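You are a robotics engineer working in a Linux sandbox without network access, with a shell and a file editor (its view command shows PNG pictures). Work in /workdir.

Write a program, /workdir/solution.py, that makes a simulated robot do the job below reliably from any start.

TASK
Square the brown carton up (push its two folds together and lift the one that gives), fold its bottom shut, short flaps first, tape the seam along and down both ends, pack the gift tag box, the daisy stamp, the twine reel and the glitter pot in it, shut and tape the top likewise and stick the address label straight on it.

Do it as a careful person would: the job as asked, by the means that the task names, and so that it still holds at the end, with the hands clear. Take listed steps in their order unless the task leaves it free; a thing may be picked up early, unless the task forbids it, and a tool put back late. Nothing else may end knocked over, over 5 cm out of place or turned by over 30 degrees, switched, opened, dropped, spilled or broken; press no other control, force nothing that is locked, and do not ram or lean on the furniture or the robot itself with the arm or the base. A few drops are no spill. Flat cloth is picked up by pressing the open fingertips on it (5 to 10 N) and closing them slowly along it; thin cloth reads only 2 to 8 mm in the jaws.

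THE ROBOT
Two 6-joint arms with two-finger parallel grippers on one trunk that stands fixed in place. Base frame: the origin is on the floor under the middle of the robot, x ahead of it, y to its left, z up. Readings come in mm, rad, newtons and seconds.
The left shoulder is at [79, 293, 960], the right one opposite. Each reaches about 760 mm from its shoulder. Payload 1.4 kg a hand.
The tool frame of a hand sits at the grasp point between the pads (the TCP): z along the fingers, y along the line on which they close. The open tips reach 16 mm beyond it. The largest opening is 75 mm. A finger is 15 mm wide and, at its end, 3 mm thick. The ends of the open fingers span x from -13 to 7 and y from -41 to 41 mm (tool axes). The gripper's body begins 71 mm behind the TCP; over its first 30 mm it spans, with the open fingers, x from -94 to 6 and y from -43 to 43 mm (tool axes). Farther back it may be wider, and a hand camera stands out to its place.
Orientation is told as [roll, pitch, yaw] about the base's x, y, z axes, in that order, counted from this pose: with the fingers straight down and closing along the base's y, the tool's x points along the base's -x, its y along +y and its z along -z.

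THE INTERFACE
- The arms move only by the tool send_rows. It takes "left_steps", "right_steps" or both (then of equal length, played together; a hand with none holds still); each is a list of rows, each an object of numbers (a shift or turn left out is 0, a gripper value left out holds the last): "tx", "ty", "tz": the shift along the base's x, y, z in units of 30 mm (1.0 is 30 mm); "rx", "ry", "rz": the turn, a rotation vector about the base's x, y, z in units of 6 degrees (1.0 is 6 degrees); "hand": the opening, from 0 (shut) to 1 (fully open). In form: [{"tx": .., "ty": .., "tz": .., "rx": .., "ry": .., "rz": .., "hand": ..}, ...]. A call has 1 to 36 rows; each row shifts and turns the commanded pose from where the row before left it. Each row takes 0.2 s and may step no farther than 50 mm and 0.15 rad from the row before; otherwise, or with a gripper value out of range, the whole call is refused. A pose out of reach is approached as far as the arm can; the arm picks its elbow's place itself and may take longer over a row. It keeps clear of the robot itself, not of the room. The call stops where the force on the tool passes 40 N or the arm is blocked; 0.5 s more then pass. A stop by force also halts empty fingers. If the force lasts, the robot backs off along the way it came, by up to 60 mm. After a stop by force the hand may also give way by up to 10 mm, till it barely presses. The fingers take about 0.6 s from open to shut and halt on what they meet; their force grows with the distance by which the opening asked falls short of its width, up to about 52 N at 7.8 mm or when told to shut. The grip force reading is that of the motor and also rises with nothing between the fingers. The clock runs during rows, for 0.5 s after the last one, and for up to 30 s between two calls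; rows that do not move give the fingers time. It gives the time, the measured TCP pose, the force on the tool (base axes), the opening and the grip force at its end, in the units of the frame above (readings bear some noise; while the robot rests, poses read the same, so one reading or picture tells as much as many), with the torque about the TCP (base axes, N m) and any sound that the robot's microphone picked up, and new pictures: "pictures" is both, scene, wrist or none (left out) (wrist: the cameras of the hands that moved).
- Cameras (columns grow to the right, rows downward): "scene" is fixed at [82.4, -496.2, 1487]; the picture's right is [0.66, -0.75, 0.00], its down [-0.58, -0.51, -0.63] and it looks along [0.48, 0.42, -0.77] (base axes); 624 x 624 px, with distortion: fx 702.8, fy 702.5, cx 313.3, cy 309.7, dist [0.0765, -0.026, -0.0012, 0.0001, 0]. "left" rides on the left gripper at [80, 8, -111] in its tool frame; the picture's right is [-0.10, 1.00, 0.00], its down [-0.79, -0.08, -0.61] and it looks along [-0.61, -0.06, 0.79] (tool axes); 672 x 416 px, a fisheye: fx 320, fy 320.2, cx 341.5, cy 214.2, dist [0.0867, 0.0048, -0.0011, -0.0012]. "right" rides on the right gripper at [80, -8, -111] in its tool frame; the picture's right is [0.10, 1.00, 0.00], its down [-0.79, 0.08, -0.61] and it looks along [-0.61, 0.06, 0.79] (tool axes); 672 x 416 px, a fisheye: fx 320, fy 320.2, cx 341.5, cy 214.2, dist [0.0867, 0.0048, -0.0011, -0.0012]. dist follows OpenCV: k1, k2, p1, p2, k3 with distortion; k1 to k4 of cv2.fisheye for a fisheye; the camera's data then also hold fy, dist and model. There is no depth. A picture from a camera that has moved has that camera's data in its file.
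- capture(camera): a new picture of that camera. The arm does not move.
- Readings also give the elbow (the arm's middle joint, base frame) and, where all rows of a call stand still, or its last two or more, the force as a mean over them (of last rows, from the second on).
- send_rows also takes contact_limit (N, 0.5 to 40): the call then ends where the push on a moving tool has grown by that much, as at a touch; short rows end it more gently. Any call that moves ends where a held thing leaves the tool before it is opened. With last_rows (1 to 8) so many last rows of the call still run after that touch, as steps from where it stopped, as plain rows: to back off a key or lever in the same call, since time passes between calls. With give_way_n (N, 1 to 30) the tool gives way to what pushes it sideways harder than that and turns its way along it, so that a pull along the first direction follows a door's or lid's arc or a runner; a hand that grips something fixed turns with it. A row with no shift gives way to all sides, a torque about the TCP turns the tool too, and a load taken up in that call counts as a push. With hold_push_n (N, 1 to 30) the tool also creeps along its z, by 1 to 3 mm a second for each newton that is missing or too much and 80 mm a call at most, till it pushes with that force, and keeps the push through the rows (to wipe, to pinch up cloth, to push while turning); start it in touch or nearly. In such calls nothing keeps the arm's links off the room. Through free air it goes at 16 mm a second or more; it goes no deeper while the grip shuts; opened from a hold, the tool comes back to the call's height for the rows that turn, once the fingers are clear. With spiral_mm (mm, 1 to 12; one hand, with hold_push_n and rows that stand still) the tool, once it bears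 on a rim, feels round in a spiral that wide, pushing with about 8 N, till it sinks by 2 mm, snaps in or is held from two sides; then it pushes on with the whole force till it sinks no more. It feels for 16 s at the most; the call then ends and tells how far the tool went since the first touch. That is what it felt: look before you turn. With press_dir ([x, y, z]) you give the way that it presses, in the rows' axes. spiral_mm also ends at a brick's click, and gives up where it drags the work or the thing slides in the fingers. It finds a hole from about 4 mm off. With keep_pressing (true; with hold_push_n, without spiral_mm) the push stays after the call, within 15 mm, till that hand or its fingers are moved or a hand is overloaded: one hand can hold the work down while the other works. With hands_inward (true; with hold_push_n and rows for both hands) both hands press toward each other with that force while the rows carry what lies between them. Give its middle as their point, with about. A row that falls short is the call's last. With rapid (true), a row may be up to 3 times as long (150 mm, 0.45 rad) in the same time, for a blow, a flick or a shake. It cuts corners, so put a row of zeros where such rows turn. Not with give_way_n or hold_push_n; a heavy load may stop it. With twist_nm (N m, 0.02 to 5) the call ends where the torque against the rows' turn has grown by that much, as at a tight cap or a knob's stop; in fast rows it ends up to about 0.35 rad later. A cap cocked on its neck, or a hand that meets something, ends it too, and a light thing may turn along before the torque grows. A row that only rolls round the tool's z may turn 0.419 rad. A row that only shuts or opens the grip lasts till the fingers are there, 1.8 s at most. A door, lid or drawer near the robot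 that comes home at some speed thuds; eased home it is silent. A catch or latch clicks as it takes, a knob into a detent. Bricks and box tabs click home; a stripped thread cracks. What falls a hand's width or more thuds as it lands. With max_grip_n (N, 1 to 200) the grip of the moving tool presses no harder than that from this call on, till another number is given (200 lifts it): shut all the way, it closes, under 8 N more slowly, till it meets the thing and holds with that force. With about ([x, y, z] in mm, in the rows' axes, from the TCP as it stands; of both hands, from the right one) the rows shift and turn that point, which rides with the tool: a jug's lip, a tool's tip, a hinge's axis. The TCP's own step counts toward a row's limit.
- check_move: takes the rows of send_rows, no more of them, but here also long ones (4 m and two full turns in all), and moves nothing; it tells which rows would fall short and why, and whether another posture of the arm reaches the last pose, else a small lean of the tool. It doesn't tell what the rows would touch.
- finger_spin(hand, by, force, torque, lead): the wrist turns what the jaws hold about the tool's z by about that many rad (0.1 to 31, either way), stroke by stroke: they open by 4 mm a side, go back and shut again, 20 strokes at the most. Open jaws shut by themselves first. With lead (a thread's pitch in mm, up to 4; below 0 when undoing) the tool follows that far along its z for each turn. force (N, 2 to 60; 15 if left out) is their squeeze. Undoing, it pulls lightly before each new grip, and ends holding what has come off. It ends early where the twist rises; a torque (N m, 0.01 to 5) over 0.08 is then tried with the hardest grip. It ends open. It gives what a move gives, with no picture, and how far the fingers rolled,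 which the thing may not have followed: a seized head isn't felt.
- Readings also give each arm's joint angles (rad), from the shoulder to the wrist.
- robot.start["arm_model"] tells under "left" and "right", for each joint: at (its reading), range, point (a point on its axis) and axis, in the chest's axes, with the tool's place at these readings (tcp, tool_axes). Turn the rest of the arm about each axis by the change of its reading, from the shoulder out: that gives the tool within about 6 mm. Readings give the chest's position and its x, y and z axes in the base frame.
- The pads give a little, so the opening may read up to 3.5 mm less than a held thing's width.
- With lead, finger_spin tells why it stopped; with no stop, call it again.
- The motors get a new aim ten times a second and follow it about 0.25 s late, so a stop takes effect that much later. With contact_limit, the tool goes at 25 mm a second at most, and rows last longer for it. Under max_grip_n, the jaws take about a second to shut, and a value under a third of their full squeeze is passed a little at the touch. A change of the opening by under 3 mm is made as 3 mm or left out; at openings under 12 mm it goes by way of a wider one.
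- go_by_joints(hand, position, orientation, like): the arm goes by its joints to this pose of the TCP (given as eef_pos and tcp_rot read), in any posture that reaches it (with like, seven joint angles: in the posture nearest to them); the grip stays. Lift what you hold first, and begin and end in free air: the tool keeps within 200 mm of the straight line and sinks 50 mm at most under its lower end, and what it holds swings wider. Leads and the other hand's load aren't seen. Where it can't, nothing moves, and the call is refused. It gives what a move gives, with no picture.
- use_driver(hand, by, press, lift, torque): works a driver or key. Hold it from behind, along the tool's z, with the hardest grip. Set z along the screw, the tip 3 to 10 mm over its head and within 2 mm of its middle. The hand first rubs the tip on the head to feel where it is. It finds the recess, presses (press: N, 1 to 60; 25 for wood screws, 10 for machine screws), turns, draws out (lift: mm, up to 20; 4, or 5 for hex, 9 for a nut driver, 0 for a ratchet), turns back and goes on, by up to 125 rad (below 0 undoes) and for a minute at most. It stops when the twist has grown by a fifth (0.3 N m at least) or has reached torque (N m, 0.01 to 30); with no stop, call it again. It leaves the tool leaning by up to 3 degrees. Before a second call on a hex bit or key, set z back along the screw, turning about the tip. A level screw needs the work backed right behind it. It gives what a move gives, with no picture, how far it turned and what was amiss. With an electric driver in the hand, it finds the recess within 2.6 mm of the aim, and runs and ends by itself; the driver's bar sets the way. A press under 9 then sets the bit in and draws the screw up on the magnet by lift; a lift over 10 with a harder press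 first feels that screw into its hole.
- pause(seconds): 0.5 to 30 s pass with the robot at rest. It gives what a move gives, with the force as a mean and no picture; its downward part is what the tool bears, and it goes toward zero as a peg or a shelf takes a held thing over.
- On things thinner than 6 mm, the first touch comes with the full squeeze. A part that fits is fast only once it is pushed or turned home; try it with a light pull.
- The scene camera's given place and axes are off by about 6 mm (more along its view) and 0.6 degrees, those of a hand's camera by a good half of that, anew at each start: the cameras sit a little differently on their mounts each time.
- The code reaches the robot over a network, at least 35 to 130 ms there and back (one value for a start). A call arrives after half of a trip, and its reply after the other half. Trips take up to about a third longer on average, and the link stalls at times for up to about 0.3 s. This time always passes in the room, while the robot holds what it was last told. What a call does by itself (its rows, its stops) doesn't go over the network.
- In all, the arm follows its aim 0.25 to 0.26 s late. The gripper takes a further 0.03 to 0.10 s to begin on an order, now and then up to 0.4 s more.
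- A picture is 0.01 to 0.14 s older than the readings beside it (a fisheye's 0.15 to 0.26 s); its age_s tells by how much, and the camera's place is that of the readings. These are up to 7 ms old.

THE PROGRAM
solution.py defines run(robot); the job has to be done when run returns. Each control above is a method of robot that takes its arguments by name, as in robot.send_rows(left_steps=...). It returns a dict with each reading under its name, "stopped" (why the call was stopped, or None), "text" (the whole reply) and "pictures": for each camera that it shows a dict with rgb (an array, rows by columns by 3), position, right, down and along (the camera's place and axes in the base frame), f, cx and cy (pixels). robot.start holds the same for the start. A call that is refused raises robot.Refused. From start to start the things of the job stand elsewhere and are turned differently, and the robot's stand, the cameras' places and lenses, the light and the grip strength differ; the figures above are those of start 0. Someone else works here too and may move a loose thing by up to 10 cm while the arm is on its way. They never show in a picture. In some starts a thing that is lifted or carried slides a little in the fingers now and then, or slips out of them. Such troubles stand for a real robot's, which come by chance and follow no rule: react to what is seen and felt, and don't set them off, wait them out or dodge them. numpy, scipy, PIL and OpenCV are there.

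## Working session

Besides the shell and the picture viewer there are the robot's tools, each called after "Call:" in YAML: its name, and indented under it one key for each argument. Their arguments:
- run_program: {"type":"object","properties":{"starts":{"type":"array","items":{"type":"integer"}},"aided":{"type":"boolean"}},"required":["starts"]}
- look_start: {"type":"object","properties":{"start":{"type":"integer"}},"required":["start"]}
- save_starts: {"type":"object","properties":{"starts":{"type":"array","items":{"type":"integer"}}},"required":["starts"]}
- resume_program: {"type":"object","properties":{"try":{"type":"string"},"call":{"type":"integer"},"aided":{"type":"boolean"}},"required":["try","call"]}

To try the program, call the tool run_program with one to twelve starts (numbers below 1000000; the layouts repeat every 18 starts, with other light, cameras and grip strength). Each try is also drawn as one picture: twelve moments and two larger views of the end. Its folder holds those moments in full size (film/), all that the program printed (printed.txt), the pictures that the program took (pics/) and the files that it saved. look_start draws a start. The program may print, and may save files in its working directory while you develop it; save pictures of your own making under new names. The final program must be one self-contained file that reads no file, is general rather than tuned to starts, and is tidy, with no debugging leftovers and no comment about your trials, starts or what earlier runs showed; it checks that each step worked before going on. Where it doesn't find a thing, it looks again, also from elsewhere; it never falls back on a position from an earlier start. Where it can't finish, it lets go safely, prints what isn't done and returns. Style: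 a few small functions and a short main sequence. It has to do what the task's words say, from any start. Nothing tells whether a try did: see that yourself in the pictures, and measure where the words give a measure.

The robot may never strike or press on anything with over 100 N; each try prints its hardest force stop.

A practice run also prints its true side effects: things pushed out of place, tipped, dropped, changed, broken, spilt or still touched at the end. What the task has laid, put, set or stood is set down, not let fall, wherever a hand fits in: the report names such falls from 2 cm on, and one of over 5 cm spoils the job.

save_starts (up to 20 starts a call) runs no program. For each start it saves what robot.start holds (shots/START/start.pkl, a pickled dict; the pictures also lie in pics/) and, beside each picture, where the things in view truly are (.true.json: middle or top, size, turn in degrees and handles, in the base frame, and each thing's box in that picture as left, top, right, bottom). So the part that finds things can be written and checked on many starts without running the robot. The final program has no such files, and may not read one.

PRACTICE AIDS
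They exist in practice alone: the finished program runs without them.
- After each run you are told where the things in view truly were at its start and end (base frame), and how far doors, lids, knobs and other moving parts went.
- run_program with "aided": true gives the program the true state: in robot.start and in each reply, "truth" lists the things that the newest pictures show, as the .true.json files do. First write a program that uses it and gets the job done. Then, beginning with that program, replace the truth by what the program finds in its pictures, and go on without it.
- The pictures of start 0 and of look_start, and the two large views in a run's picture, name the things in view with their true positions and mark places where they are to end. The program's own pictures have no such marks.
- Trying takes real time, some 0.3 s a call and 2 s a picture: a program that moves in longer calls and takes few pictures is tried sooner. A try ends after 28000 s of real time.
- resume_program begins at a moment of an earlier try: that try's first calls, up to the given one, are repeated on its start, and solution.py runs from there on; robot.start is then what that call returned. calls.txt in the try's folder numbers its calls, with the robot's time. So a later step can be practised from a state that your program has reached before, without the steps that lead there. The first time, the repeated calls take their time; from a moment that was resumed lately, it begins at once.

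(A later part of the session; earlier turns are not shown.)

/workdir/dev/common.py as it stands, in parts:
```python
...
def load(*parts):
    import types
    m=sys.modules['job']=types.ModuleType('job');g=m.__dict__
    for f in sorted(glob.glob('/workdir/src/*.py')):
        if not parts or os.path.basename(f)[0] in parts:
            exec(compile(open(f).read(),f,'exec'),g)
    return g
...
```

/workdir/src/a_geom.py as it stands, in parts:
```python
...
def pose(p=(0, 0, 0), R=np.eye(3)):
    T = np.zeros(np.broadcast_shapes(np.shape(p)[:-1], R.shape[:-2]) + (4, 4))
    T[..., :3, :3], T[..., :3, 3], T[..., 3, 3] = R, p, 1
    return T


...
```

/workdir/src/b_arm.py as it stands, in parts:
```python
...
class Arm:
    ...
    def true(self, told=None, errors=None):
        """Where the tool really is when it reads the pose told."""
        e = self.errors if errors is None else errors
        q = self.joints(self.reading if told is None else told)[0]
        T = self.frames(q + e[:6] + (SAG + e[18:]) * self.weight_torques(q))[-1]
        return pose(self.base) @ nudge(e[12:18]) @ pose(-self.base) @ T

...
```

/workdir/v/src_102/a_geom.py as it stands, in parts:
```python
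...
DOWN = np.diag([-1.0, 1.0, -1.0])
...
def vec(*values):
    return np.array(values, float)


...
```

View /workdir/v/a.png

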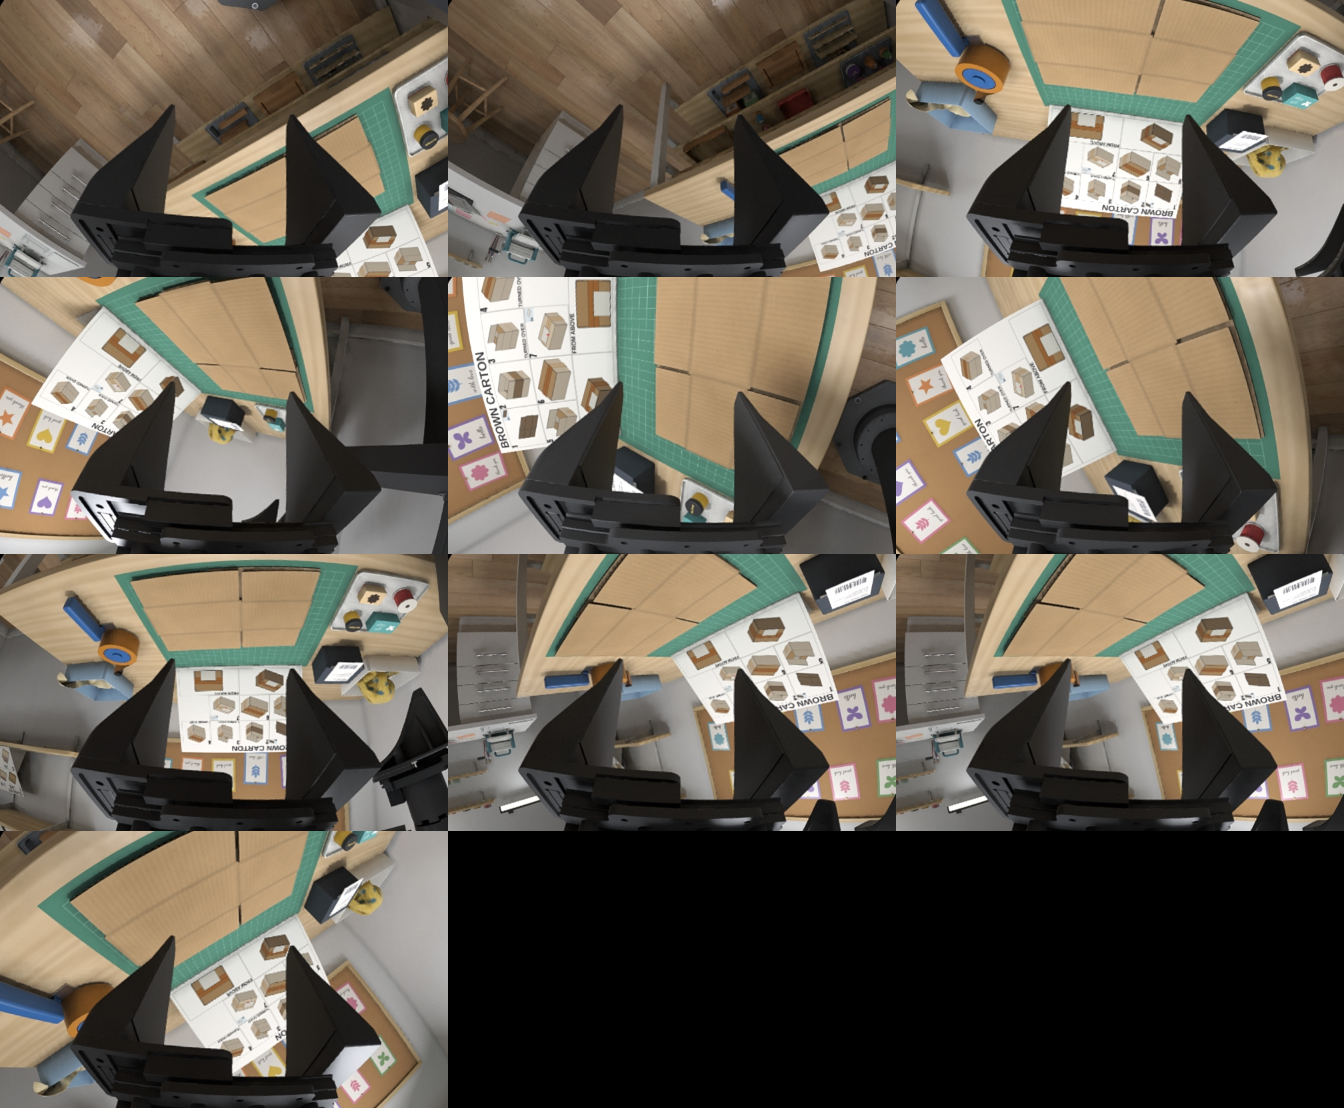

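```bash
cd /workdir; grep -h "^\[[0-9]*\] \(left\|right\) [0-9]" runs/10[12]*/log.txt | cut -c1-120; sed -n '1,140p' src/d_mat.py; cat runs/102_start50/pics/044_right.json | head -c 900; sed -n 1,45p dev/common.py
```

```text
[28] left 8 8 [ 0.3 -0.5 -0.  -0.6 -0.7 -2.1] [ 1.3 -4.2  1.3] [ 4.   9.1 -1.4]
[55] right 8 8 [ 0.3 -0.7  0.1 -0.1 -1.2 -3.4] [1.4 0.7 2.6] [ 6.8 12.  -0.8]
[28] left 8 7 [-0.1 -1.1  0.3 -3.1  1.8 -0.4] [ 4.7 -0.9 -2.8] [-13.4  21.1  -0.5]
[55] right 8 8 [ 0.1 -0.4  0.   1.4 -0.3 -3.9] [ 0.  -0.6 -0.6] [ 8.8 26.3 -0.4]
[28] left 8 8 [ 0.6 -0.3 -0.3  1.4  0.6 -1.6] [0.9 2.2 4.6] [  1.5 -43.9  -1.8]
[55] right 8 7 [ 0.5 -0.5  0.2  0.4 -0.6 -2.4] [ 1.9 -2.6  1. ] [ 11.7 -39.6  -0.2]
[28] left 8 8 [-0.7 -0.5 -0.1 -0.2  2.7  1. ] [-0.1 -2.5 -2.4] [ 1.   1.5 -0.4]
[55] right 8 8 [-0.6 -0.8  0.3  1.7  1.7 -0.2] [-1.9 -0.4 -2. ] [ 5.3  1.1 -1.5]
[28] left 8 8 [-1.6 -0.4  0.3  2.5 -0.4 -0.1] [-1.2 -3.2  1.2] [ 4.1 31.7 -2.4]
[55] right 8 8 [-1.6 -0.3 -0.3 -3.4 -0.1  4.3] [-1.2  0.8  4.2] [-54.   30.1   4.3]
[28] left 8 8 [ 0.4 -0.4  0.2  1.5  0.5  2.5] [ 0.3 -1.2  2.1] [-0.2  3.  -2.2]
[55] right 8 8 [ 0.2 -0.6 -0.1 -1.3  0.6 -3.4] [-0.5  2.9 -1. ] [-4.7  9.5  0.6]
[28] left 8 8 [-0.1 -0.2  0.2  3.2  2.7  0.9] [-1.1 -1.   4.6] [-3.9  7.3 -1.9]
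[55] right 8 8 [ 0.  -0.6 -0.   2.3  1.4 -1.9] [-2.2 -2.1 -6.7] [-3.7  9.3 -1.4]
[28] left 8 8 [ 0.3 -0.7  0.   1.7 -1.   0.3] [-2.6 -0.7 -3.1] [ 2.1 -1.7 -2.7]
[52] right 7 7 [ 0.4 -0.4  0.4  2.7 -2.5  3.4] [-0.8  4.7 13.2] [12.8 -0.6 -2. ]
[28] left 8 8 [-0.1 -0.5 -0.1  0.9  0.6  2. ] [-2.  -2.1  0.7] [1.  2.6 0.4]
[55] right 8 8 [-0.2 -0.7 -0.1 -3.   0.2  2.7] [3.6 2.6 7.3] [-14.    3.7  -0.3]
[28] left 8 8 [-0.  -0.6  0.3  0.   0.8  0.2] [ 0.1 -2.7 -7.5] [ 2.  -1.2 -0.7]
[55] right 8 6 [-0.2 -0.6  0.3  2.3 -1.  -0.5] [ 1.7 -3.4 -1.2] [ 9.   5.8 -1.7]
[28] left 8 8 [ 0.2 -0.4  0.   2.   0.5  1.3] [-0.2 -0.  -1.7] [11.2  6.5 -2.1]
[55] right 8 8 [ 0.1 -0.5  0.   2.5  0.7 -2.7] [-0.5 -1.5  8.6] [16.5  7.9  0.3]
[28] left 8 7 [-0.1 -0.4 -0.3 -2.8  0.3 -2.6] [-1.5 -1.8  7.8] [-25.7   7.1   2.6]
[55] right 8 8 [ 0.2 -0.5 -0.2  1.7 -0.3  2.8] [-2.4  2.4  2.1] [-2.8 -1.3 -1.4]
[30] left 8 8 [ 0.2 -0.4  0.2 -0.7 -0.6 -1.7] [ 2.7 -1.7 -4.1] [ 1.5  9.7 -0.4]
[58] right 8 7 [ 0.2 -0.7  0.1 -0.2 -1.1 -2.9] [ 2.1 -3.2  1.8] [ 2.8 10.2 -0.8]
[30] left 8 8 [-0.1 -0.8 -0.2 -2.6  1.8 -0.5] [ 0.  -3.1 -4.3] [-25.   -6.2  -1.5]
[58] right 8 8 [ 0.1 -0.4  0.   1.4 -0.3 -4.3] [ 0.5 -0.1 -1.8] [-2.8  1.6 -0.9]
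[30] left 8 8 [ 0.3 -0.4  0.2  0.8  0.5 -1.9] [-2.3 -0.4 -0.5] [-7.9  1.3  1.9]
[58] right 8 7 [ 0.3 -0.3 -0.2  0.6 -0.7 -2.7] [6.3 1.5 0.3] [-4.3  2.4 -0.5]
[30] left 8 8 [ 0.  -0.3 -0.1  2.5 -0.4 -0.2] [-4.5 -4.9  4.1] [17.5  4.2  0. ]
[58] right 8 8 [-0.  -0.3 -0.2 -3.4 -0.   3.8] [ 1.9 -1.1 -0.3] [-7.9 -0.5  4.8]
[30] left 8 8 [ 0.2 -0.7 -0.1 -0.7 -1.5 -2.7] [-0.9 -0.9  0.3] [ 6.7 -0.3 -1. ]
[58] right 8 7 [ 0.  -0.5  0.4  0.2 -0.7  1.2] [2.5 1.  3.5] [ 8.3 -2.7 -2.5]
[30] left 8 8 [-0.3 -0.3 -0.  -2.   1.9  1.7] [ 2.6 -0.8 -0.6] [-10.1  -1.2   2.9]
[58] right 8 8 [-0.2 -0.7 -0.2 -1.1  0.   0.5] [ 3.5 -0.4  2.4] [-7.9  1.3  1.1]
[30] left 8 8 [-0.3 -0.3 -0.2  3.6  2.7  0.6] [ 0.9 -0.6 -6.2] [ 19.7 -11.9  -3.1]
[58] right 8 8 [-0.1 -0.7  0.1  2.3  1.4 -2.3] [-1.3 -1.3  1.4] [16.9 -8.7 -2.2]
[30] left 8 8 [ 0.4 -0.7 -0.   1.7 -0.9 -0. ] [ 2.7 -0.8  3.5] [ 2.6  2.7 -2.7]
[55] right 7 7 [ 0.5 -0.4  0.3  2.8 -2.6  3.8] [1.2 1.2 5.9] [12.2  3.4 -1.7]
[30] left 8 8 [-0.1 -0.5 -0.2  1.1  0.6  2. ] [-2.2  2.3  6.4] [ 7.6 -0.9 -1.6]
[58] right 8 8 [-0.1 -0.6 -0.2 -2.9  0.2  3.2] [-0.9 -0.8 -4.8] [-9.2 -0.1  0.5]
[30] left 8 8 [-0.1 -0.7  0.4  0.   0.9  0.4] [ 1.4 -2.   5. ] [-6.7  3.8 -1.2]
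[58] right 8 5 [-0.1 -0.4  0.2  2.3 -1.  -0.7] [ 3.9 -1.1  2.8] [ 1.9  8.1 -1.9]
[30] left 8 8 [ 0.4 -0.6  0.1  2.7 -1.6  0.1] [ 0.2  3.5 -3. ] [12.7 10.6 -2.6]
[58] right 8 3 [-0.1 -0.2 -0.1  3.4 -1.2 -1.2] [ 2.8 -1.1  5.3] [13.6 20.6 -0.2]
[91] left 8 8 [ 0.3 -0.5 -0.   2.8 -1.6  0. ] [-0.1  3.2 -2.3] [11.8 10.8 -2.1]
[119] right 8 3 [ 0.4  0.9 -0.1  2.8 -1.9 -0.7] [-2.9  8.6 -8.4] [25.1 18.7 -2.2]
[153] left 8 8 [ 0.3 -0.6  0.1  2.8 -1.6 -0. ] [-0.3  3.2 -2.5] [12.3 11.3 -2.3]
[181] right 8 4 [ 0.1  0.2 -0.1  3.5 -1.6 -0.7] [  7.3  -0.3 -11.5] [36.3 20.7 -0.5]
[30] left 8 8 [ 0.2 -0.6 -0.   2.   0.5  1.2] [-2.8  1.6  4.6] [ 6.8  5.6 -2.3]
[58] right 8 8 [ 0.1 -0.5  0.1  2.5  0.7 -2.7] [-3.  -1.8 -6.2] [11.2  5.1  0.6]


# ---------------------------------------------------------------- the cutting mat as a measuring target

MAT = vec(200, 230)
GRID = 20.0
CELLS = GRID * vec(*itertools.product(range(-2, 3), repeat=2))
MAT_COLOUR = vec(83, 130, 108)


def hsv(rgb):
    """Hue in degrees, saturation and value from 0 to 1."""
    return cv2.split(cv2.cvtColor(cv2.GaussianBlur(rgb, (3, 3), 0).astype(np.float32) / 255, cv2.COLOR_RGB2HSV))


def green(view):
    h, s, v = hsv(view.rgb)
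    return ((h > 115) & (h < 178) & (s > 0.17) & (v > 0.08)).astype(np.float32)


def balance(views):
    """The gains for red, green and blue that give the mat its usual colour in a camera's pictures."""
    return MAT_COLOUR / np.median(np.concatenate([view.rgb[green(view) > 0] for view in views] + [[MAT_COLOUR]]), axis=0)


def grid_marks(view, mat, reach):
    """Where the mat's lines show: points on them, their normals, and the pixels at which they were found."""
    nx, ny = np.round(MAT / GRID - 1, 1)
    xs, ys = GRID * np.arange(-nx, nx + 0.1), GRID * np.arange(-ny, ny + 0.1)
    points = [(x, y + GRID / 2, 0) for x in xs for y in ys[:-1]]
    normals = [X] * len(points)
    points += [(x + GRID / 2, y, 0) for x in xs[:-1] for y in ys]
    normals += [Y] * (len(points) - len(normals))
    points, normals = np.array(points), np.array(normals)
    across = np.arange(-reach - 3, reach + 3.01, 0.5)
    along = np.cross(Z, normals)[:, None, None] * np.linspace(-6, 6, 9)[:, None]
    patch = apply(mat, points[:, None, None] + normals[:, None, None] * across[:, None, None] + along)
    clear = view.sample(green(view), patch).mean((1, 2)) > 0.97
    light = np.log(view.sample(view.rgb.astype(np.float32).sum(2), patch).mean(2) + 1)
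    light = cv2.GaussianBlur(light, (0, 0), 1.2, sigmaY=0.01)
    ridge = light[:, 6:-6] - (light[:, :-12] + light[:, 12:]) / 2
    top = np.clip(ridge.argmax(1), 1, ridge.shape[1] - 2)
    a, b, c = (ridge[np.arange(len(top)), top + k] for k in (-1, 0, 1))
    offset = across[6:-6][top] + 0.25 * (a - c) / np.minimum(a - 2 * b + c, -1e-6)
    found, beside = (view.project(apply(mat, points + normals * (offset[:, None] + k))) for k in (0, GRID))
    good = clear & (b > 0.02) & (b >= a) & (b >= c) & (np.linalg.norm(found - beside, axis=1) > 7)
    return apply(mat, points[good]), normals[good] @ mat[:3, :3].T, found[good]


def line_errors(view, T, points, normals, pixels):
    """Pixel distances of found marks from the lines on which they belong."""
    at = view.project(points, T)
    tangent = unit(view.project(points + np.cross(Z, normals), T) - at + 1e-9)
    return (pixels - at)[:, 0] * tangent[:, 1] - (pixels - at)[:, 1] * tangent[:, 0]


def lock_on_grid(view, mat, reaches, scatter):
    """Moves the view's camera till the grid fits. Returns at how many marks it does, if they scatter by less than so many pixels."""
    for reach in reaches:
        marks = grid_marks(view, mat, reach)
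        if len(marks[0]) < 25:
            return 0

        def errors(six):
            return np.r_[line_errors(view, view.T @ nudge(six), *marks), six[:3] / 40, six[3:] * 10]

        fit = least_squares(errors, np.zeros(6), loss="cauchy", f_scale=reach / 6, x_scale=[1, 1, 1, 0.003, 0.003, 0.003])
        view.T = view.T @ nudge(fit.x)
    good = np.abs(fit.fun[:-6]) < 1.0
    return good.sum() if good.mean() > 0.7 and fit.fun[:-6][good].std() < scatter else 0


def find_mat(view):
    """The mat's pose, with x pointing away from the robot. Corrects the view's camera by the grid."""
    xs, ys = np.arange(0, 1100, 2.0), np.arange(-700, 800, 2.0)
    seen = view.rectify(green(view), pose((0, 0, TABLE)), xs, ys) > 0.5
    seen = cv2.morphologyEx(seen.astype(np.uint8), cv2.MORPH_OPEN, np.ones((3, 3)))
    rows, cols = np.nonzero(seen)
    if len(rows) < 3000:
        return None
    points = np.column_stack([xs[cols], ys[rows]])[::3]
    best = 0, None
    for degrees in np.arange(-70, 70, 0.5):
        R = turn(Z, degrees)[:2, :2]
        score, middle = 0, []
        for values, half in zip((points @ R).T, MAT.astype(int)):
            counts = np.bincount((values + 1500).astype(int), minlength=3000).astype(float)
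            rise = np.convolve(counts, np.r_[np.ones(6), -2 * np.ones(6)], "same")
            fall = np.convolve(counts, np.r_[-2 * np.ones(6), np.ones(6)], "same")
            both = rise[:-2 * half] + fall[2 * half:] + 0.1 * (counts.cumsum()[2 * half:] - counts.cumsum()[:-2 * half])
            score += both.max()
            middle.append(both.argmax() + half - 1500)
        if score > best[0]:
            best = score, flat_pose(*R @ middle, degrees)
    for degrees, shift in itertools.product((0, -2, 2, -4, 4), ((0, 0), (7, 0), (-7, 0), (0, 7), (0, -7))):
        view.T, mat = view.told, best[1] @ flat_pose(*shift, degrees, 0)
        if lock_on_grid(view, mat, (7, 4, 3), 0.2) > 100:
            break
    else:
        return None
    slip = view.told @ inv(view.T)
    yaw = flat_pose(0, 0, heading(slip), 0)
    moved = np.mean([apply(slip, p) - apply(yaw, p) for p in (mat[:3, 3], view.T[:3, 3])], axis=0)
    back = pose(moved * (1, 1, 0), yaw[:3, :3])
    view.T = back @ view.T
    return back @ mat


def tan(view):
    h, s, v = hsv(view.rgb)
    return ((h > 15) & (h < 55) & (s > 0.2) & (v > 0.15)).astype(np.float32)


def mat_map(view, mat):
    """The table seen from above, 2 mm a pixel: 1 on the bare mat, -1 off it, 0 where unknown."""
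    span = np.arange(-500, 500, 2.0)
    chart = view.rectify(green(view) - tan(view), mat, span, span)
    chart[np.abs(span) > MAT[1]] = -1
    chart[:, np.abs(span) > MAT[0]] = -1
    return chart


def catch_grid(view, mat, doubt):
    """Tries tilts, turns and heights of the camera till the mat's lines fall on one lattice, and shifts that onto the grid."""
    light = np.log(view.rgb.astype(np.float32).sum(2) + 1)
    ridge = cv2.GaussianBlur(light, (0, 0), 0.8) - cv2.GaussianBlur(light, (0, 0), 2.5)
    T = inv(mat) @ view.T
    rows, cols = np.nonzero((ridge > 0.012) & (cv2.erode(green(view), np.ones((11, 11))) > 0))
    if len(rows) < 300:
        return False
    rays = view.rays(np.column_stack([cols, rows])) @ mat[:3, :3]
    rays = rays[-rays[:, 2] > T[2, 3] / 520]
    rays = rays[::len(rays) // 700 + 1].astype(np.float32)
    tilts, best = np.arange(-doubt, doubt + 0.1), (-1,)
    trials = [(turn(Z, yaw), T[2, 3] + lift) for yaw in tilts[::2] for lift in range(-21, 22, 7)]
    spread = np.float32([R[:2, :2] * height * 2 * np.pi / GRID for R, height in trials])
    for R in (turn(X, a) @ turn(Y, b) for a in tilts for b in tilts):
        d = rays @ R.T.astype(np.float32)
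        phase = spread @ (d[:, :2] / -d[:, 2:]).T
        waves = np.cos(phase).sum(2) + 1j * np.sin(phase).sum(2)
{"position": [353.9, -22.7, 1020.2], "right": [-0.7773, 0.6244, -0.0775], "down": [0.0998, 0.2441, 0.9646], "along": [0.6212, 0.742, -0.2521], "f": 320.0, "cx": 341.5, "cy": 214.2, "fy": 320.2, "dist": [0.0867, 0.0048, -0.0011, -0.0012], "model": "fisheye", "age_s": 0.171}import sys,glob,pickle,json,os
sys.path.insert(0,'/workdir')
def load(*parts):
    import types
    m=sys.modules['job']=types.ModuleType('job');g=m.__dict__
    for f in sorted(glob.glob('/workdir/src/*.py')):
        if not parts or os.path.basename(f)[0] in parts:
            exec(compile(open(f).read(),f,'exec'),g)
    return g
import numpy as np,cv2
def start(s): return pickle.load(open(f'/workdir/shots/{s}/start.pkl','rb'))
def truth(s):
    seen={}
    for c in ['scene','left','right']:
        for t in json.load(open(f'/workdir/shots/{s}/pics/000_{c}.true.json'))['things']: seen[t['name']]=t
    return seen
def pic(path):
    d=json.load(open(path[:-4]+'.json')); d['rgb']=cv2.imread(path)[...,::-1].copy(); return d
def save(name,im,f=1):
    if im.ndim==2: im=np.dstack([im]*3)
    if f!=1: im=cv2.resize(im,None,fx=f,fy=f,interpolation=cv2.INTER_CUBIC if f>1 else cv2.INTER_AREA)
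    cv2.imwrite('/workdir/v/'+name+'.png',np.clip(im,0,255).astype(np.uint8)[...,::-1])
def grid(ims,cols):
    h=max(i.shape[0] for i in ims);w=max(i.shape[1] for i in ims)
    ims=[np.pad(i if i.ndim==3 else np.dstack([i]*3),((0,h-i.shape[0]),(0,w-i.shape[1]),(0,0))) for i in ims]
    while len(ims)%cols: ims.append(ims[0]*0)
    return np.vstack([np.hstack(ims[i:i+cols]) for i in range(0,len(ims),cols)])
np.set_printoptions(precision=2,suppress=True,linewidth=160)
def lastrun(): return sorted(glob.glob('/workdir/runs/*'),key=os.path.getmtime)[-1]
def snapview(View,run,k):
    d=lastrun() if run=='last' else '/workdir/runs/'+run
    s=pickle.load(open(sorted(glob.glob(d+'/s_*.pkl'))[k],'rb')); v=View.__new__(View); v.__dict__.update(s['view']); v.info=s; return v
def rundir(r):
    r,s=(str(r).split(':')+['*'])[:2]
    return sorted(glob.glob('/workdir/runs/%s_start%s'%('*' if r=='last' else '%03d'%int(r),s)),key=os.path.getmtime)[-1]
def loadview(g,f):
    s=pickle.load(open(f,'rb'));v=g['View'].__new__(g['View']);vars(v).update(s['view']);v.info=s
    v.rgb=cv2.imdecode(v.rgb,1)[...,::-1].copy();v.clear=np.float32(cv2.imdecode(v.clear,0)/255);return v
```

```bash
cd /workdir/dev; cat > t103.py <<'E'
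from dry import *
np.set_printoptions(precision=1)
for d in sorted(glob.glob('../runs/10[0-2]_*')):
    if not os.path.exists(d+'/ck_1.pkl'): continue
    r0=pickle.load(open(d+'/ck_0.pkl','rb'))[1];r=pickle.load(open(d+'/ck_1.pkl','rb'))[1]
    out=[]
    for P in ('start',(350,-150,950),(400,-200,850),(450,-100,800)):
        e=[]
        for a0,a in zip(r0.arms,r.arms):
            T=a0.reading if P=='start' else pose(vec(*P)*(1,a.sign,1),DOWN)
            e.append((a.true(T)-T)[:3,3])
        out.append(e[1]-e[0])
    s=int(d.split('start')[1])
    print(d[8:],s%18,r0.left.reading[:3,3].round(),r0.right.reading[:3,3].round(),*out,e[0])
E
python3 t103.py
```

```text
100_start0 0 [354. 172. 956.] [ 255.  -94. 1008.] [ 1.6 -0.4  0.4] [ 1.2 -0.1  0.9] [ 1.  -0.8  1. ] [ 0.4 -0.9  0.9] [ -4.5 -12.8  -1.4]
100_start1 1 [ 289.  171. 1002.] [ 304. -136.  993.] [5.3 0.4 0.5] [4.6 0.6 0.8] [ 3.7 -0.7  0.8] [4.1 0.1 1.2] [-7.1 -9.4 -2.7]
100_start10 10 [336. 210. 956.] [325. -79. 957.] [ 6.4 -8.8 -1.9] [ 3.7 -8.2 -1. ] [ 1.8 -5.1 -0.5] [ 2.4 -8.9 -1.1] [-5.1 -6.6 -1.1]
100_start12 12 [337. 256. 989.] [270. -22. 957.] [-5.   8.4 -0.6] [-3.7  2.5  0.1] [-3.2  0.7 -0. ] [-2.1  1.3  0.2] [14.4 -0.9 -1.5]
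100_start15 15 [355. 176. 958.] [ 350. -183.  956.] [-0.6 -9.3  3.8] [ -0.5 -10.8   3.8] [-0.1 -8.   3.5] [  0.1 -12.    3.7] [-9.6  6.8 -1.6]
100_start17 17 [356. 172. 957.] [ 342. -197.  956.] [6.5 0.4 0.5] [6.3 0.5 0.2] [ 7.  -0.5  0.7] [6.1 0.3 1.2] [-2.9  6.5 -1.3]
100_start2 2 [296. 262. 956.] [271. -32. 957.] [ 2.2 -4.1 -0.7] [-1.4 -5.3  0.6] [-1.4 -4.7  0.8] [ 0.1 -6.9  1.7] [ 3.1  6.2 -1.7]
100_start3 3 [341. 198. 957.] [ 312. -114.  985.] [-2.6 -7.6  0.4] [-3.4 -6.2  0.7] [-2.8 -5.   0.6] [-1.9 -6.5  1.1] [10.3  0.  -0.7]
100_start4 4 [350. 185. 958.] [ 299. -142. 1018.] [-6.3  4.   0.4] [-5.8  1.4  0.5] [-5.1  0.1  0.3] [-4.3 -0.2  1. ] [13.9  1.7  0.3]
100_start7 7 [296. 160. 985.] [ 292. -162. 1005.] [-3.5  2.6  1.9] [-3.   2.2  1.9] [-3.1  0.1  1.6] [-1.7  2.1  2.1] [11.5  1.5 -1.1]
100_start8 8 [261.  76. 999.] [ 309. -127.  957.] [-0.7 -3.   3.3] [ 2.  -2.2  2.3] [ 3.8 -2.3  1.7] [ 1.6 -3.7  2.1] [-4.6  4.7 -2.6]
100_start9 9 [326. 227. 956.] [ 262.  -82. 1003.] [  2.6 -15.5  -0.9] [ -0.1 -14.7   0. ] [  1.6 -10.8  -0.4] [  1.4 -14.9   0.5] [-1.3 10.5  0.5]
101_start18 0 [353. 175. 957.] [ 308. -125.  956.] [0.5 0.1 0.2] [0.3 0.5 0.6] [ 0.2 -0.1  0.8] [-0.5 -0.3  0.7] [ 6.5  9.3 -1.5]
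101_start19 1 [ 286.  175. 1005.] [326. -76. 957.] [ 5.  -1.5  1.5] [ 4.1 -0.3  1.8] [ 3.4 -1.2  1.6] [ 3.2 -0.3  1.5] [-1.8 20.6 -2.6]
101_start20 2 [296. 260. 988.] [269. -56. 956.] [ 9.5 -3.6 -0.9] [ 6.9 -3.9  0.2] [ 8.3 -2.8  0.5] [ 5.3 -4.8  1.2] [ -0.4 -33.9  -2.6]
101_start21 3 [358. 168. 957.] [ 312. -122. 1000.] [-3.4 -7.3  0.5] [-3.9 -6.9  0.8] [-4.5 -5.8  0.5] [-2.  -7.5  1. ] [ 0.2  1.7 -1.1]
101_start22 4 [347. 188. 957.] [ 307. -121.  956.] [-18.9   6.    3.2] [-18.2   1.2   3.4] [-21.5   0.4   2.6] [-13.9  -0.1   2.4] [-17.6  19.   -1.3]
101_start26 8 [312. 116. 957.] [ 305. -135.  957.] [ 2.3 -1.9  2.8] [ 3.8 -1.6  2.2] [ 6.2 -1.9  1.7] [ 3.  -3.4  2.1] [-4.8 15.4 -2.4]
101_start27 9 [334. 214. 955.] [ 310. -121.  956.] [  2.  -12.7   2.1] [  0.1 -13.1   2.8] [ 2.7 -9.3  2.2] [  0.8 -13.7   3. ] [-16.1  20.7  -2.1]
101_start28 10 [302. 146. 983.] [265. -69. 982.] [  9.5 -13.4  -2.6] [ 5.7 -9.5 -1.3] [ 4.2 -6.3 -0.6] [  4.4 -10.   -0.9] [-4.6  3.6 -1.4]
101_start30 12 [294. 263. 994.] [265. -60. 956.] [-0.7  6.9 -2.8] [ 0.4  2.  -2. ] [ 1.5  0.  -2. ] [ 1.3  0.5 -1.7] [-3.   7.1 -0.2]
101_start31 13 [313. 447. 956.] [272.  30. 957.] [ 7.4 -6.7 -1.6] [-0.4 -6.1  0.1] [-1.4 -4.4  0.3] [-0.2 -6.9 -0.3] [ 0.4  1.9 -0.7]
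101_start33 15 [312. 118. 957.] [ 306. -131.  981.] [  0.5 -12.8   3.4] [  1.1 -10.7   3.1] [ 1.7 -8.   2.6] [  0.2 -12.2   2.8] [ 4.  15.8 -1.6]
101_start35 17 [304. 129. 956.] [ 296. -154. 1006.] [ 5.5 -1.5 -0.5] [ 4.9 -2.  -0.5] [ 4.1 -2.6 -0.1] [ 5.2 -1.8  0.1] [-15.2   0.5  -0.4]
102_start36 0 [ 290.  165. 1023.] [321. -87. 957.] [ 0.  -1.   0.5] [-0.3 -1.8  0.8] [-0.1 -2.4  0.8] [-0.8 -2.6  0.8] [ 3.2 10.1 -1.6]
102_start37 1 [307. 128. 957.] [326. -77. 956.] [4.9 1.8 0.7] [4.  1.8 0.9] [2.8 0.8 0.9] [3.1 1.5 1.2] [-12.8  -6.5  -2.4]
102_start38 2 [317. 238. 956.] [263. -69. 989.] [ 5.8 -6.3 -2.3] [ 3.8 -6.5 -1.3] [ 5.2 -5.8 -1.5] [ 3.3 -7.7 -1.1] [-11.7   7.7  -0.6]
102_start40 4 [296. 159. 979.] [ 292. -157. 1023.] [-2.3  0.5  1.4] [-1.8  0.1  1.4] [-0.4 -0.9  1.1] [-1.7 -1.4  1.7] [ 6.4  8.9 -0.2]
102_start41 5 [335. 349. 956.] [272.  25. 956.] [-1.9 -1.1 -3.2] [-2.5  0.4 -2.8] [-3.7  0.3 -1.7] [-2.3 -0.4 -1.4] [ 8.7 -4.9 -0. ]
102_start43 7 [ 300.  150. 1007.] [ 292. -161. 1016.] [-0.7  3.4  1.4] [-0.1  2.7  1.5] [0.6 0.5 1.2] [1.4 2.6 2. ] [-3.9 -1.2 -1.1]
102_start45 9 [378. 236. 956.] [323. -83. 956.] [  1.2 -10.5   0.2] [ -1.6 -11.7   1.2] [-0.1 -7.9  0.8] [ -0.7 -12.2   1.7] [ 6.9 -0.9 -1.6]
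102_start46 10 [328. 223. 956.] [ 260.  -82. 1012.] [  8.8 -10.8  -2.5] [ 4.4 -9.1 -1.4] [ 3.  -5.8 -0.8] [ 2.5 -9.5 -1.3] [-3.8  8.3 -0.8]
102_start48 12 [322. 229. 998.] [264. -62. 956.] [-3.2  7.3 -0.1] [-1.6  2.9  0.7] [-0.3  1.2  0.7] [-0.7  1.8  1.1] [ 3.3  3.7 -1.9]
102_start49 13 [267. 289. 955.] [270.  41. 958.] [  8.9 -10.6  -1.3] [ 2.  -8.3  0.2] [ 1.  -6.5  0.2] [ 1.9 -9.  -0.4] [-9.   7.  -1.5]
102_start50 14 [308. 405. 985.] [272.  18. 957.] [28.3  1.7 -7. ] [23.7 -4.1 -4.7] [20.6 -0.3 -5.3] [19.6 -6.5 -8.5] [ 0.1 15.9  0.6]
102_start51 15 [308. 129. 957.] [ 350. -183.  956.] [ -1.  -12.    3.5] [ -0.1 -12.4   3.3] [ 0.4 -9.5  3.1] [ -0.7 -13.8   3.9] [-0.6 14.5 -2.3]
```

```bash
cd /workdir; ls; wc -l src/*.py; cat build.sh; cat dev/x.py; cat dev/harness.py
```

```text
__pycache__
build.sh
dev
go.sh
lg.sh
pics
runs
shots
solution.py
src
start0
truthtab.py
v
   151 src/a_geom.py
   163 src/b_arm.py
   196 src/b_room.py
   236 src/c_rig.py
   160 src/d_mat.py
    79 src/e_cal.py
   147 src/e_find.py
    57 src/f_a_model.py
   168 src/f_b_see.py
   330 src/f_c_fold.py
   178 src/g_gun.py
    96 src/h_pack.py
    62 src/i_label.py
   265 src/y_job.py
    11 src/z_run.py
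  2299 total
#!/bin/bash
# usage: build.sh experiment [checkpoint file]
cd /workdir; cat src/[a-y]*.py dev/harness.py $1 > solution.py
if [ -n "$2" ]; then echo "CK = '$(base64 -w0 $2)'" >> solution.py; grep "CHECKPOINT $(basename $2 .pkl | cut -c4-) " $(dirname $2)/log.txt; else echo "CK = ''" >> solution.py; fi
python3 -m py_compile solution.py
STOP=99
_survey=survey
def survey(rig):
    x,y=rig.mat[:2,3]
    NEW[0]=not(y<0 and (x>555 or y>-122)); note('NEW',NEW[0])
    _survey(rig)
STEPS[1]=(STEPS[1][0],survey)


# ---- development harness
import pickle, json, os, time, traceback, sys, types, base64
np.set_printoptions(precision=1, suppress=True, linewidth=200)
MOD = sys.modules['job'] = types.ModuleType('job')
for _n, _c in list(globals().items()):
    if isinstance(_c, type) and _c.__module__ == __name__:
        _c.__module__ = 'job'; setattr(MOD, _n, _c)
class Counted:
    def __init__(self, robot, n=0):
        self._r, self.n, self.start, self.Refused, self.last, self.t = robot, n, robot.start, robot.Refused, robot.start, 0
    def __getattr__(self, name):
        f = getattr(self._r, name)
        def g(**kw):
            self.n += 1
            r = f(**kw)
            self.last = r; self.t = r.get('t', self.t)
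            with open('trace.txt', 'a') as o:
                o.write(f"{self.n} t={self.t} {name} {[(k, len(v) if 'steps' in k else v) for k, v in kw.items()]} {where()} stopped={r.get('stopped')} " + ' '.join(f"{s[0].upper()} {r.get(s+'_eef_pos')} F{r.get(s+'_wrist_force')} w{r.get(s+'_gripper_width')}" for s in ('left', 'right') if s+'_steps' in kw) + ' ' + ' | '.join(l for l in r['text'].split('\n') if not any(l.startswith(w) for w in ('t:', 'left_', 'right_', 'chest', 'left joints allow', 'right joints allow', 'taken'))) + '\n')
            if 'truth' in r:
                with open('truth.pkl', 'ab') as o: pickle.dump((self.n, self.t, r['truth']), o)
            return r
        return g
def where():
    f, names = sys._getframe(2), []
    while f and f.f_code.co_name not in ('persist', 'run'):
        if f.f_code.co_name not in ('play', 'follow', 'go', 'g', 'note', '<lambda>', '<dictcomp>', '<listcomp>', 'adopt', 'choose', 'either'): names.append(f.f_code.co_name)
        f = f.f_back
    return '/'.join(names[::-1])
ROBOT, DEPTH, T0 = [None], [0], time.time()
def note(*a):
    if DEPTH[0] and a[0] != 'rehearsed': return
    if a and isinstance(a[0], str) and a[0] in ('plan', 'STOPPED'): a = (*a, where())
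    with open('log.txt', 'a') as o:
        print(f'[{ROBOT[0].n}]', *a, file=o)
_rehearsed = rehearsed
def rehearsed(*a, **k):
    DEPTH[0] += 1
    try: return _rehearsed(*a, **k)
    finally: DEPTH[0] -= 1
def real(f):
    def g(rig, *a, **k):
        if rig.robot is not None:
            try: return f(rig, *a, **k)
            except Exception: note('HOOK FAILED', traceback.format_exc())
    return g
_take = Rig.take
def take(rig, reply):
    _take(rig, reply)
    try:
        for a in rig.arms:
            t = a.load and {t['name']: t for t in reply.get('truth', [])}.get(TRUE.get(a.load, a.load))
            if t:
                with open('held.pkl', 'ab') as o: pickle.dump((rig.robot.n, a.load, a.now(), a.grip, a.width, t), o)
    except Exception: pass
Rig.take = take
def checkpoint(rig, name):
    r, rig.robot = rig.robot, None
    reply, rig.reply = rig.reply, None
    pickle.dump((r.n, rig), open(f'ck_{name}.pkl', 'wb'))
    rig.robot, rig.reply = r, reply
    note('CHECKPOINT', name, 't', r.t, 'real %.0f cpu %.0f' % (time.time() - T0, time.process_time()))
def begin(robot):
    if not CK:
        ROBOT[0] = Counted(robot)
        return Rig(ROBOT[0])
    n, rig = pickle.loads(base64.b64decode(CK))
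    rig.robot = ROBOT[0] = Counted(robot, n)
    fresh = Rig(ROBOT[0])
    for k, v in vars(fresh).items(): vars(rig).setdefault(k, v)
    for a in rig.arms:
        for k, v in vars(fresh.left).items(): vars(a).setdefault(k, v)
    rig.take(rig.robot.pause(seconds=0.5))
    return rig
def things(rig):
    return {t['name'].replace('brown carton ', ''): t for t in rig.robot.last.get('truth', [])}
def angles_of(T):
    return ' '.join(f"{''.join(w[0] for w in n.split()[:2])}{t['now']:.0f}" for n, t in sorted(T.items(), key=lambda i: i[0].split()[1:]) if 'now' in t and abs(t['now']) > 2 and n not in ('right wall', 'back wall'))
def keep(rig, view, name, **more):
    d = dict(vars(view)); d['rgb'] = cv2.imencode('.png', view.rgb[..., ::-1])[1]; d['clear'] = cv2.imencode('.png', np.uint8(view.clear * 255))[1]
    pickle.dump(dict(view=d, truth=things(rig), carton=rig.carton, places=rig.places, arms={a.side: (a.now(), a.q, a.width) for a in rig.arms}, **more), open(f'v_{rig.robot.n:04d}_{name}.pkl', 'wb'))
@real
def snap(rig, name, arm=None):
    if SNAPS or name == 'trouble':
        keep(rig, rig.look(arm), name)
    brief(rig, name)
@real
def brief(rig, *more):
    T = things(rig); c = T.get('brown carton')
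    note('   ', *([vec(*c['centre']), c['yaw'], c['tilt']] if c else []), angles_of(T), *more)
@real
def gunlog(rig):
    R = rig.right; G = inv(rig.carton.T) @ R.now() @ inv(R.grip)
    brief(rig, 'roller', apply(G, ROLLER), 'th %.0f' % (np.degrees(np.arctan2(G[2, 0], G[1, 0])) % 360), 'F', R.force, rig.sounds[-60:].replace('heard:', ''))
TRUE = {'gun': 'blue tape gun', 'feeder': 'address label', 'label': 'address label', 'tray': 'picking tray'}
@real
def noted(rig, name, view, place, score):
    t = things(rig).get(TRUE.get(name, name))
    keep(rig, view, 'find_' + name.split()[-1], thing=name, place=place, score=score)
    note('find', name, 'hand' if view.fisheye else 'scene', 'score %.2f' % score, 'moved', gap(rig.places[name], place), *(['err', place[:2, 3] - t['centre'][:2], '%.1f' % wrap(heading(place) - t['yaw'], 90)] if t else []))
@real
def located(rig, view, seen):
    T = things(rig); c = T.get('brown carton')
    keep(rig, view, 'carton', seen=seen)
    errs = []
    if c:
        errs = ['err', min([seen.wall('long', s)[:3, 3] - c['centre'] for s in (1, -1)], key=np.linalg.norm), '%.1f' % wrap(np.degrees(np.arctan2(seen.T[1, 1], seen.T[0, 1])) - c['yaw'], 180), 'tilt', c['tilt']]
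    note('located', seen.T[:3, 3], 'shear %.1f' % seen.shear, 'moved', gap(rig.carton.T, seen.T), *errs, 'flaps', vec(*[seen.folds[k, s, 1] for k, s in PANELS]), angles_of(T))
@real
def troubled(rig, trouble):
    note('TROUBLE', trouble, '/'.join(f.name for f in traceback.extract_tb(trouble.__traceback__)))
    snap(rig, 'trouble')
    rig.troubles = vars(rig).get('troubles', 0) + 1
    if rig.troubles > MOST_TROUBLES: raise SystemExit
def drive(robot):
    rig = begin(robot)
    try:
        for k, (words, step) in enumerate(STEPS):
            if vars(rig).get('stage', 0) <= k <= STOP:
                rig.stage = k
                checkpoint(rig, str(k)); note('=====', words)
                if not persist(rig, step):
                    note('GAVE UP', words); print('GAVE UP', k, words); return
                rig.stage = k + 1
        checkpoint(rig, str(rig.stage)); note('ALL DONE'); print('done up to', rig.stage)
    except SystemExit: print('exit at', rig.stage)
    except Exception:
        note('CRASH', traceback.format_exc()); print('CRASH', rig.stage, traceback.format_exc()[-300:])
run, STOP, SNAPS, MOST_TROUBLES = drive, 99, True, 4
```

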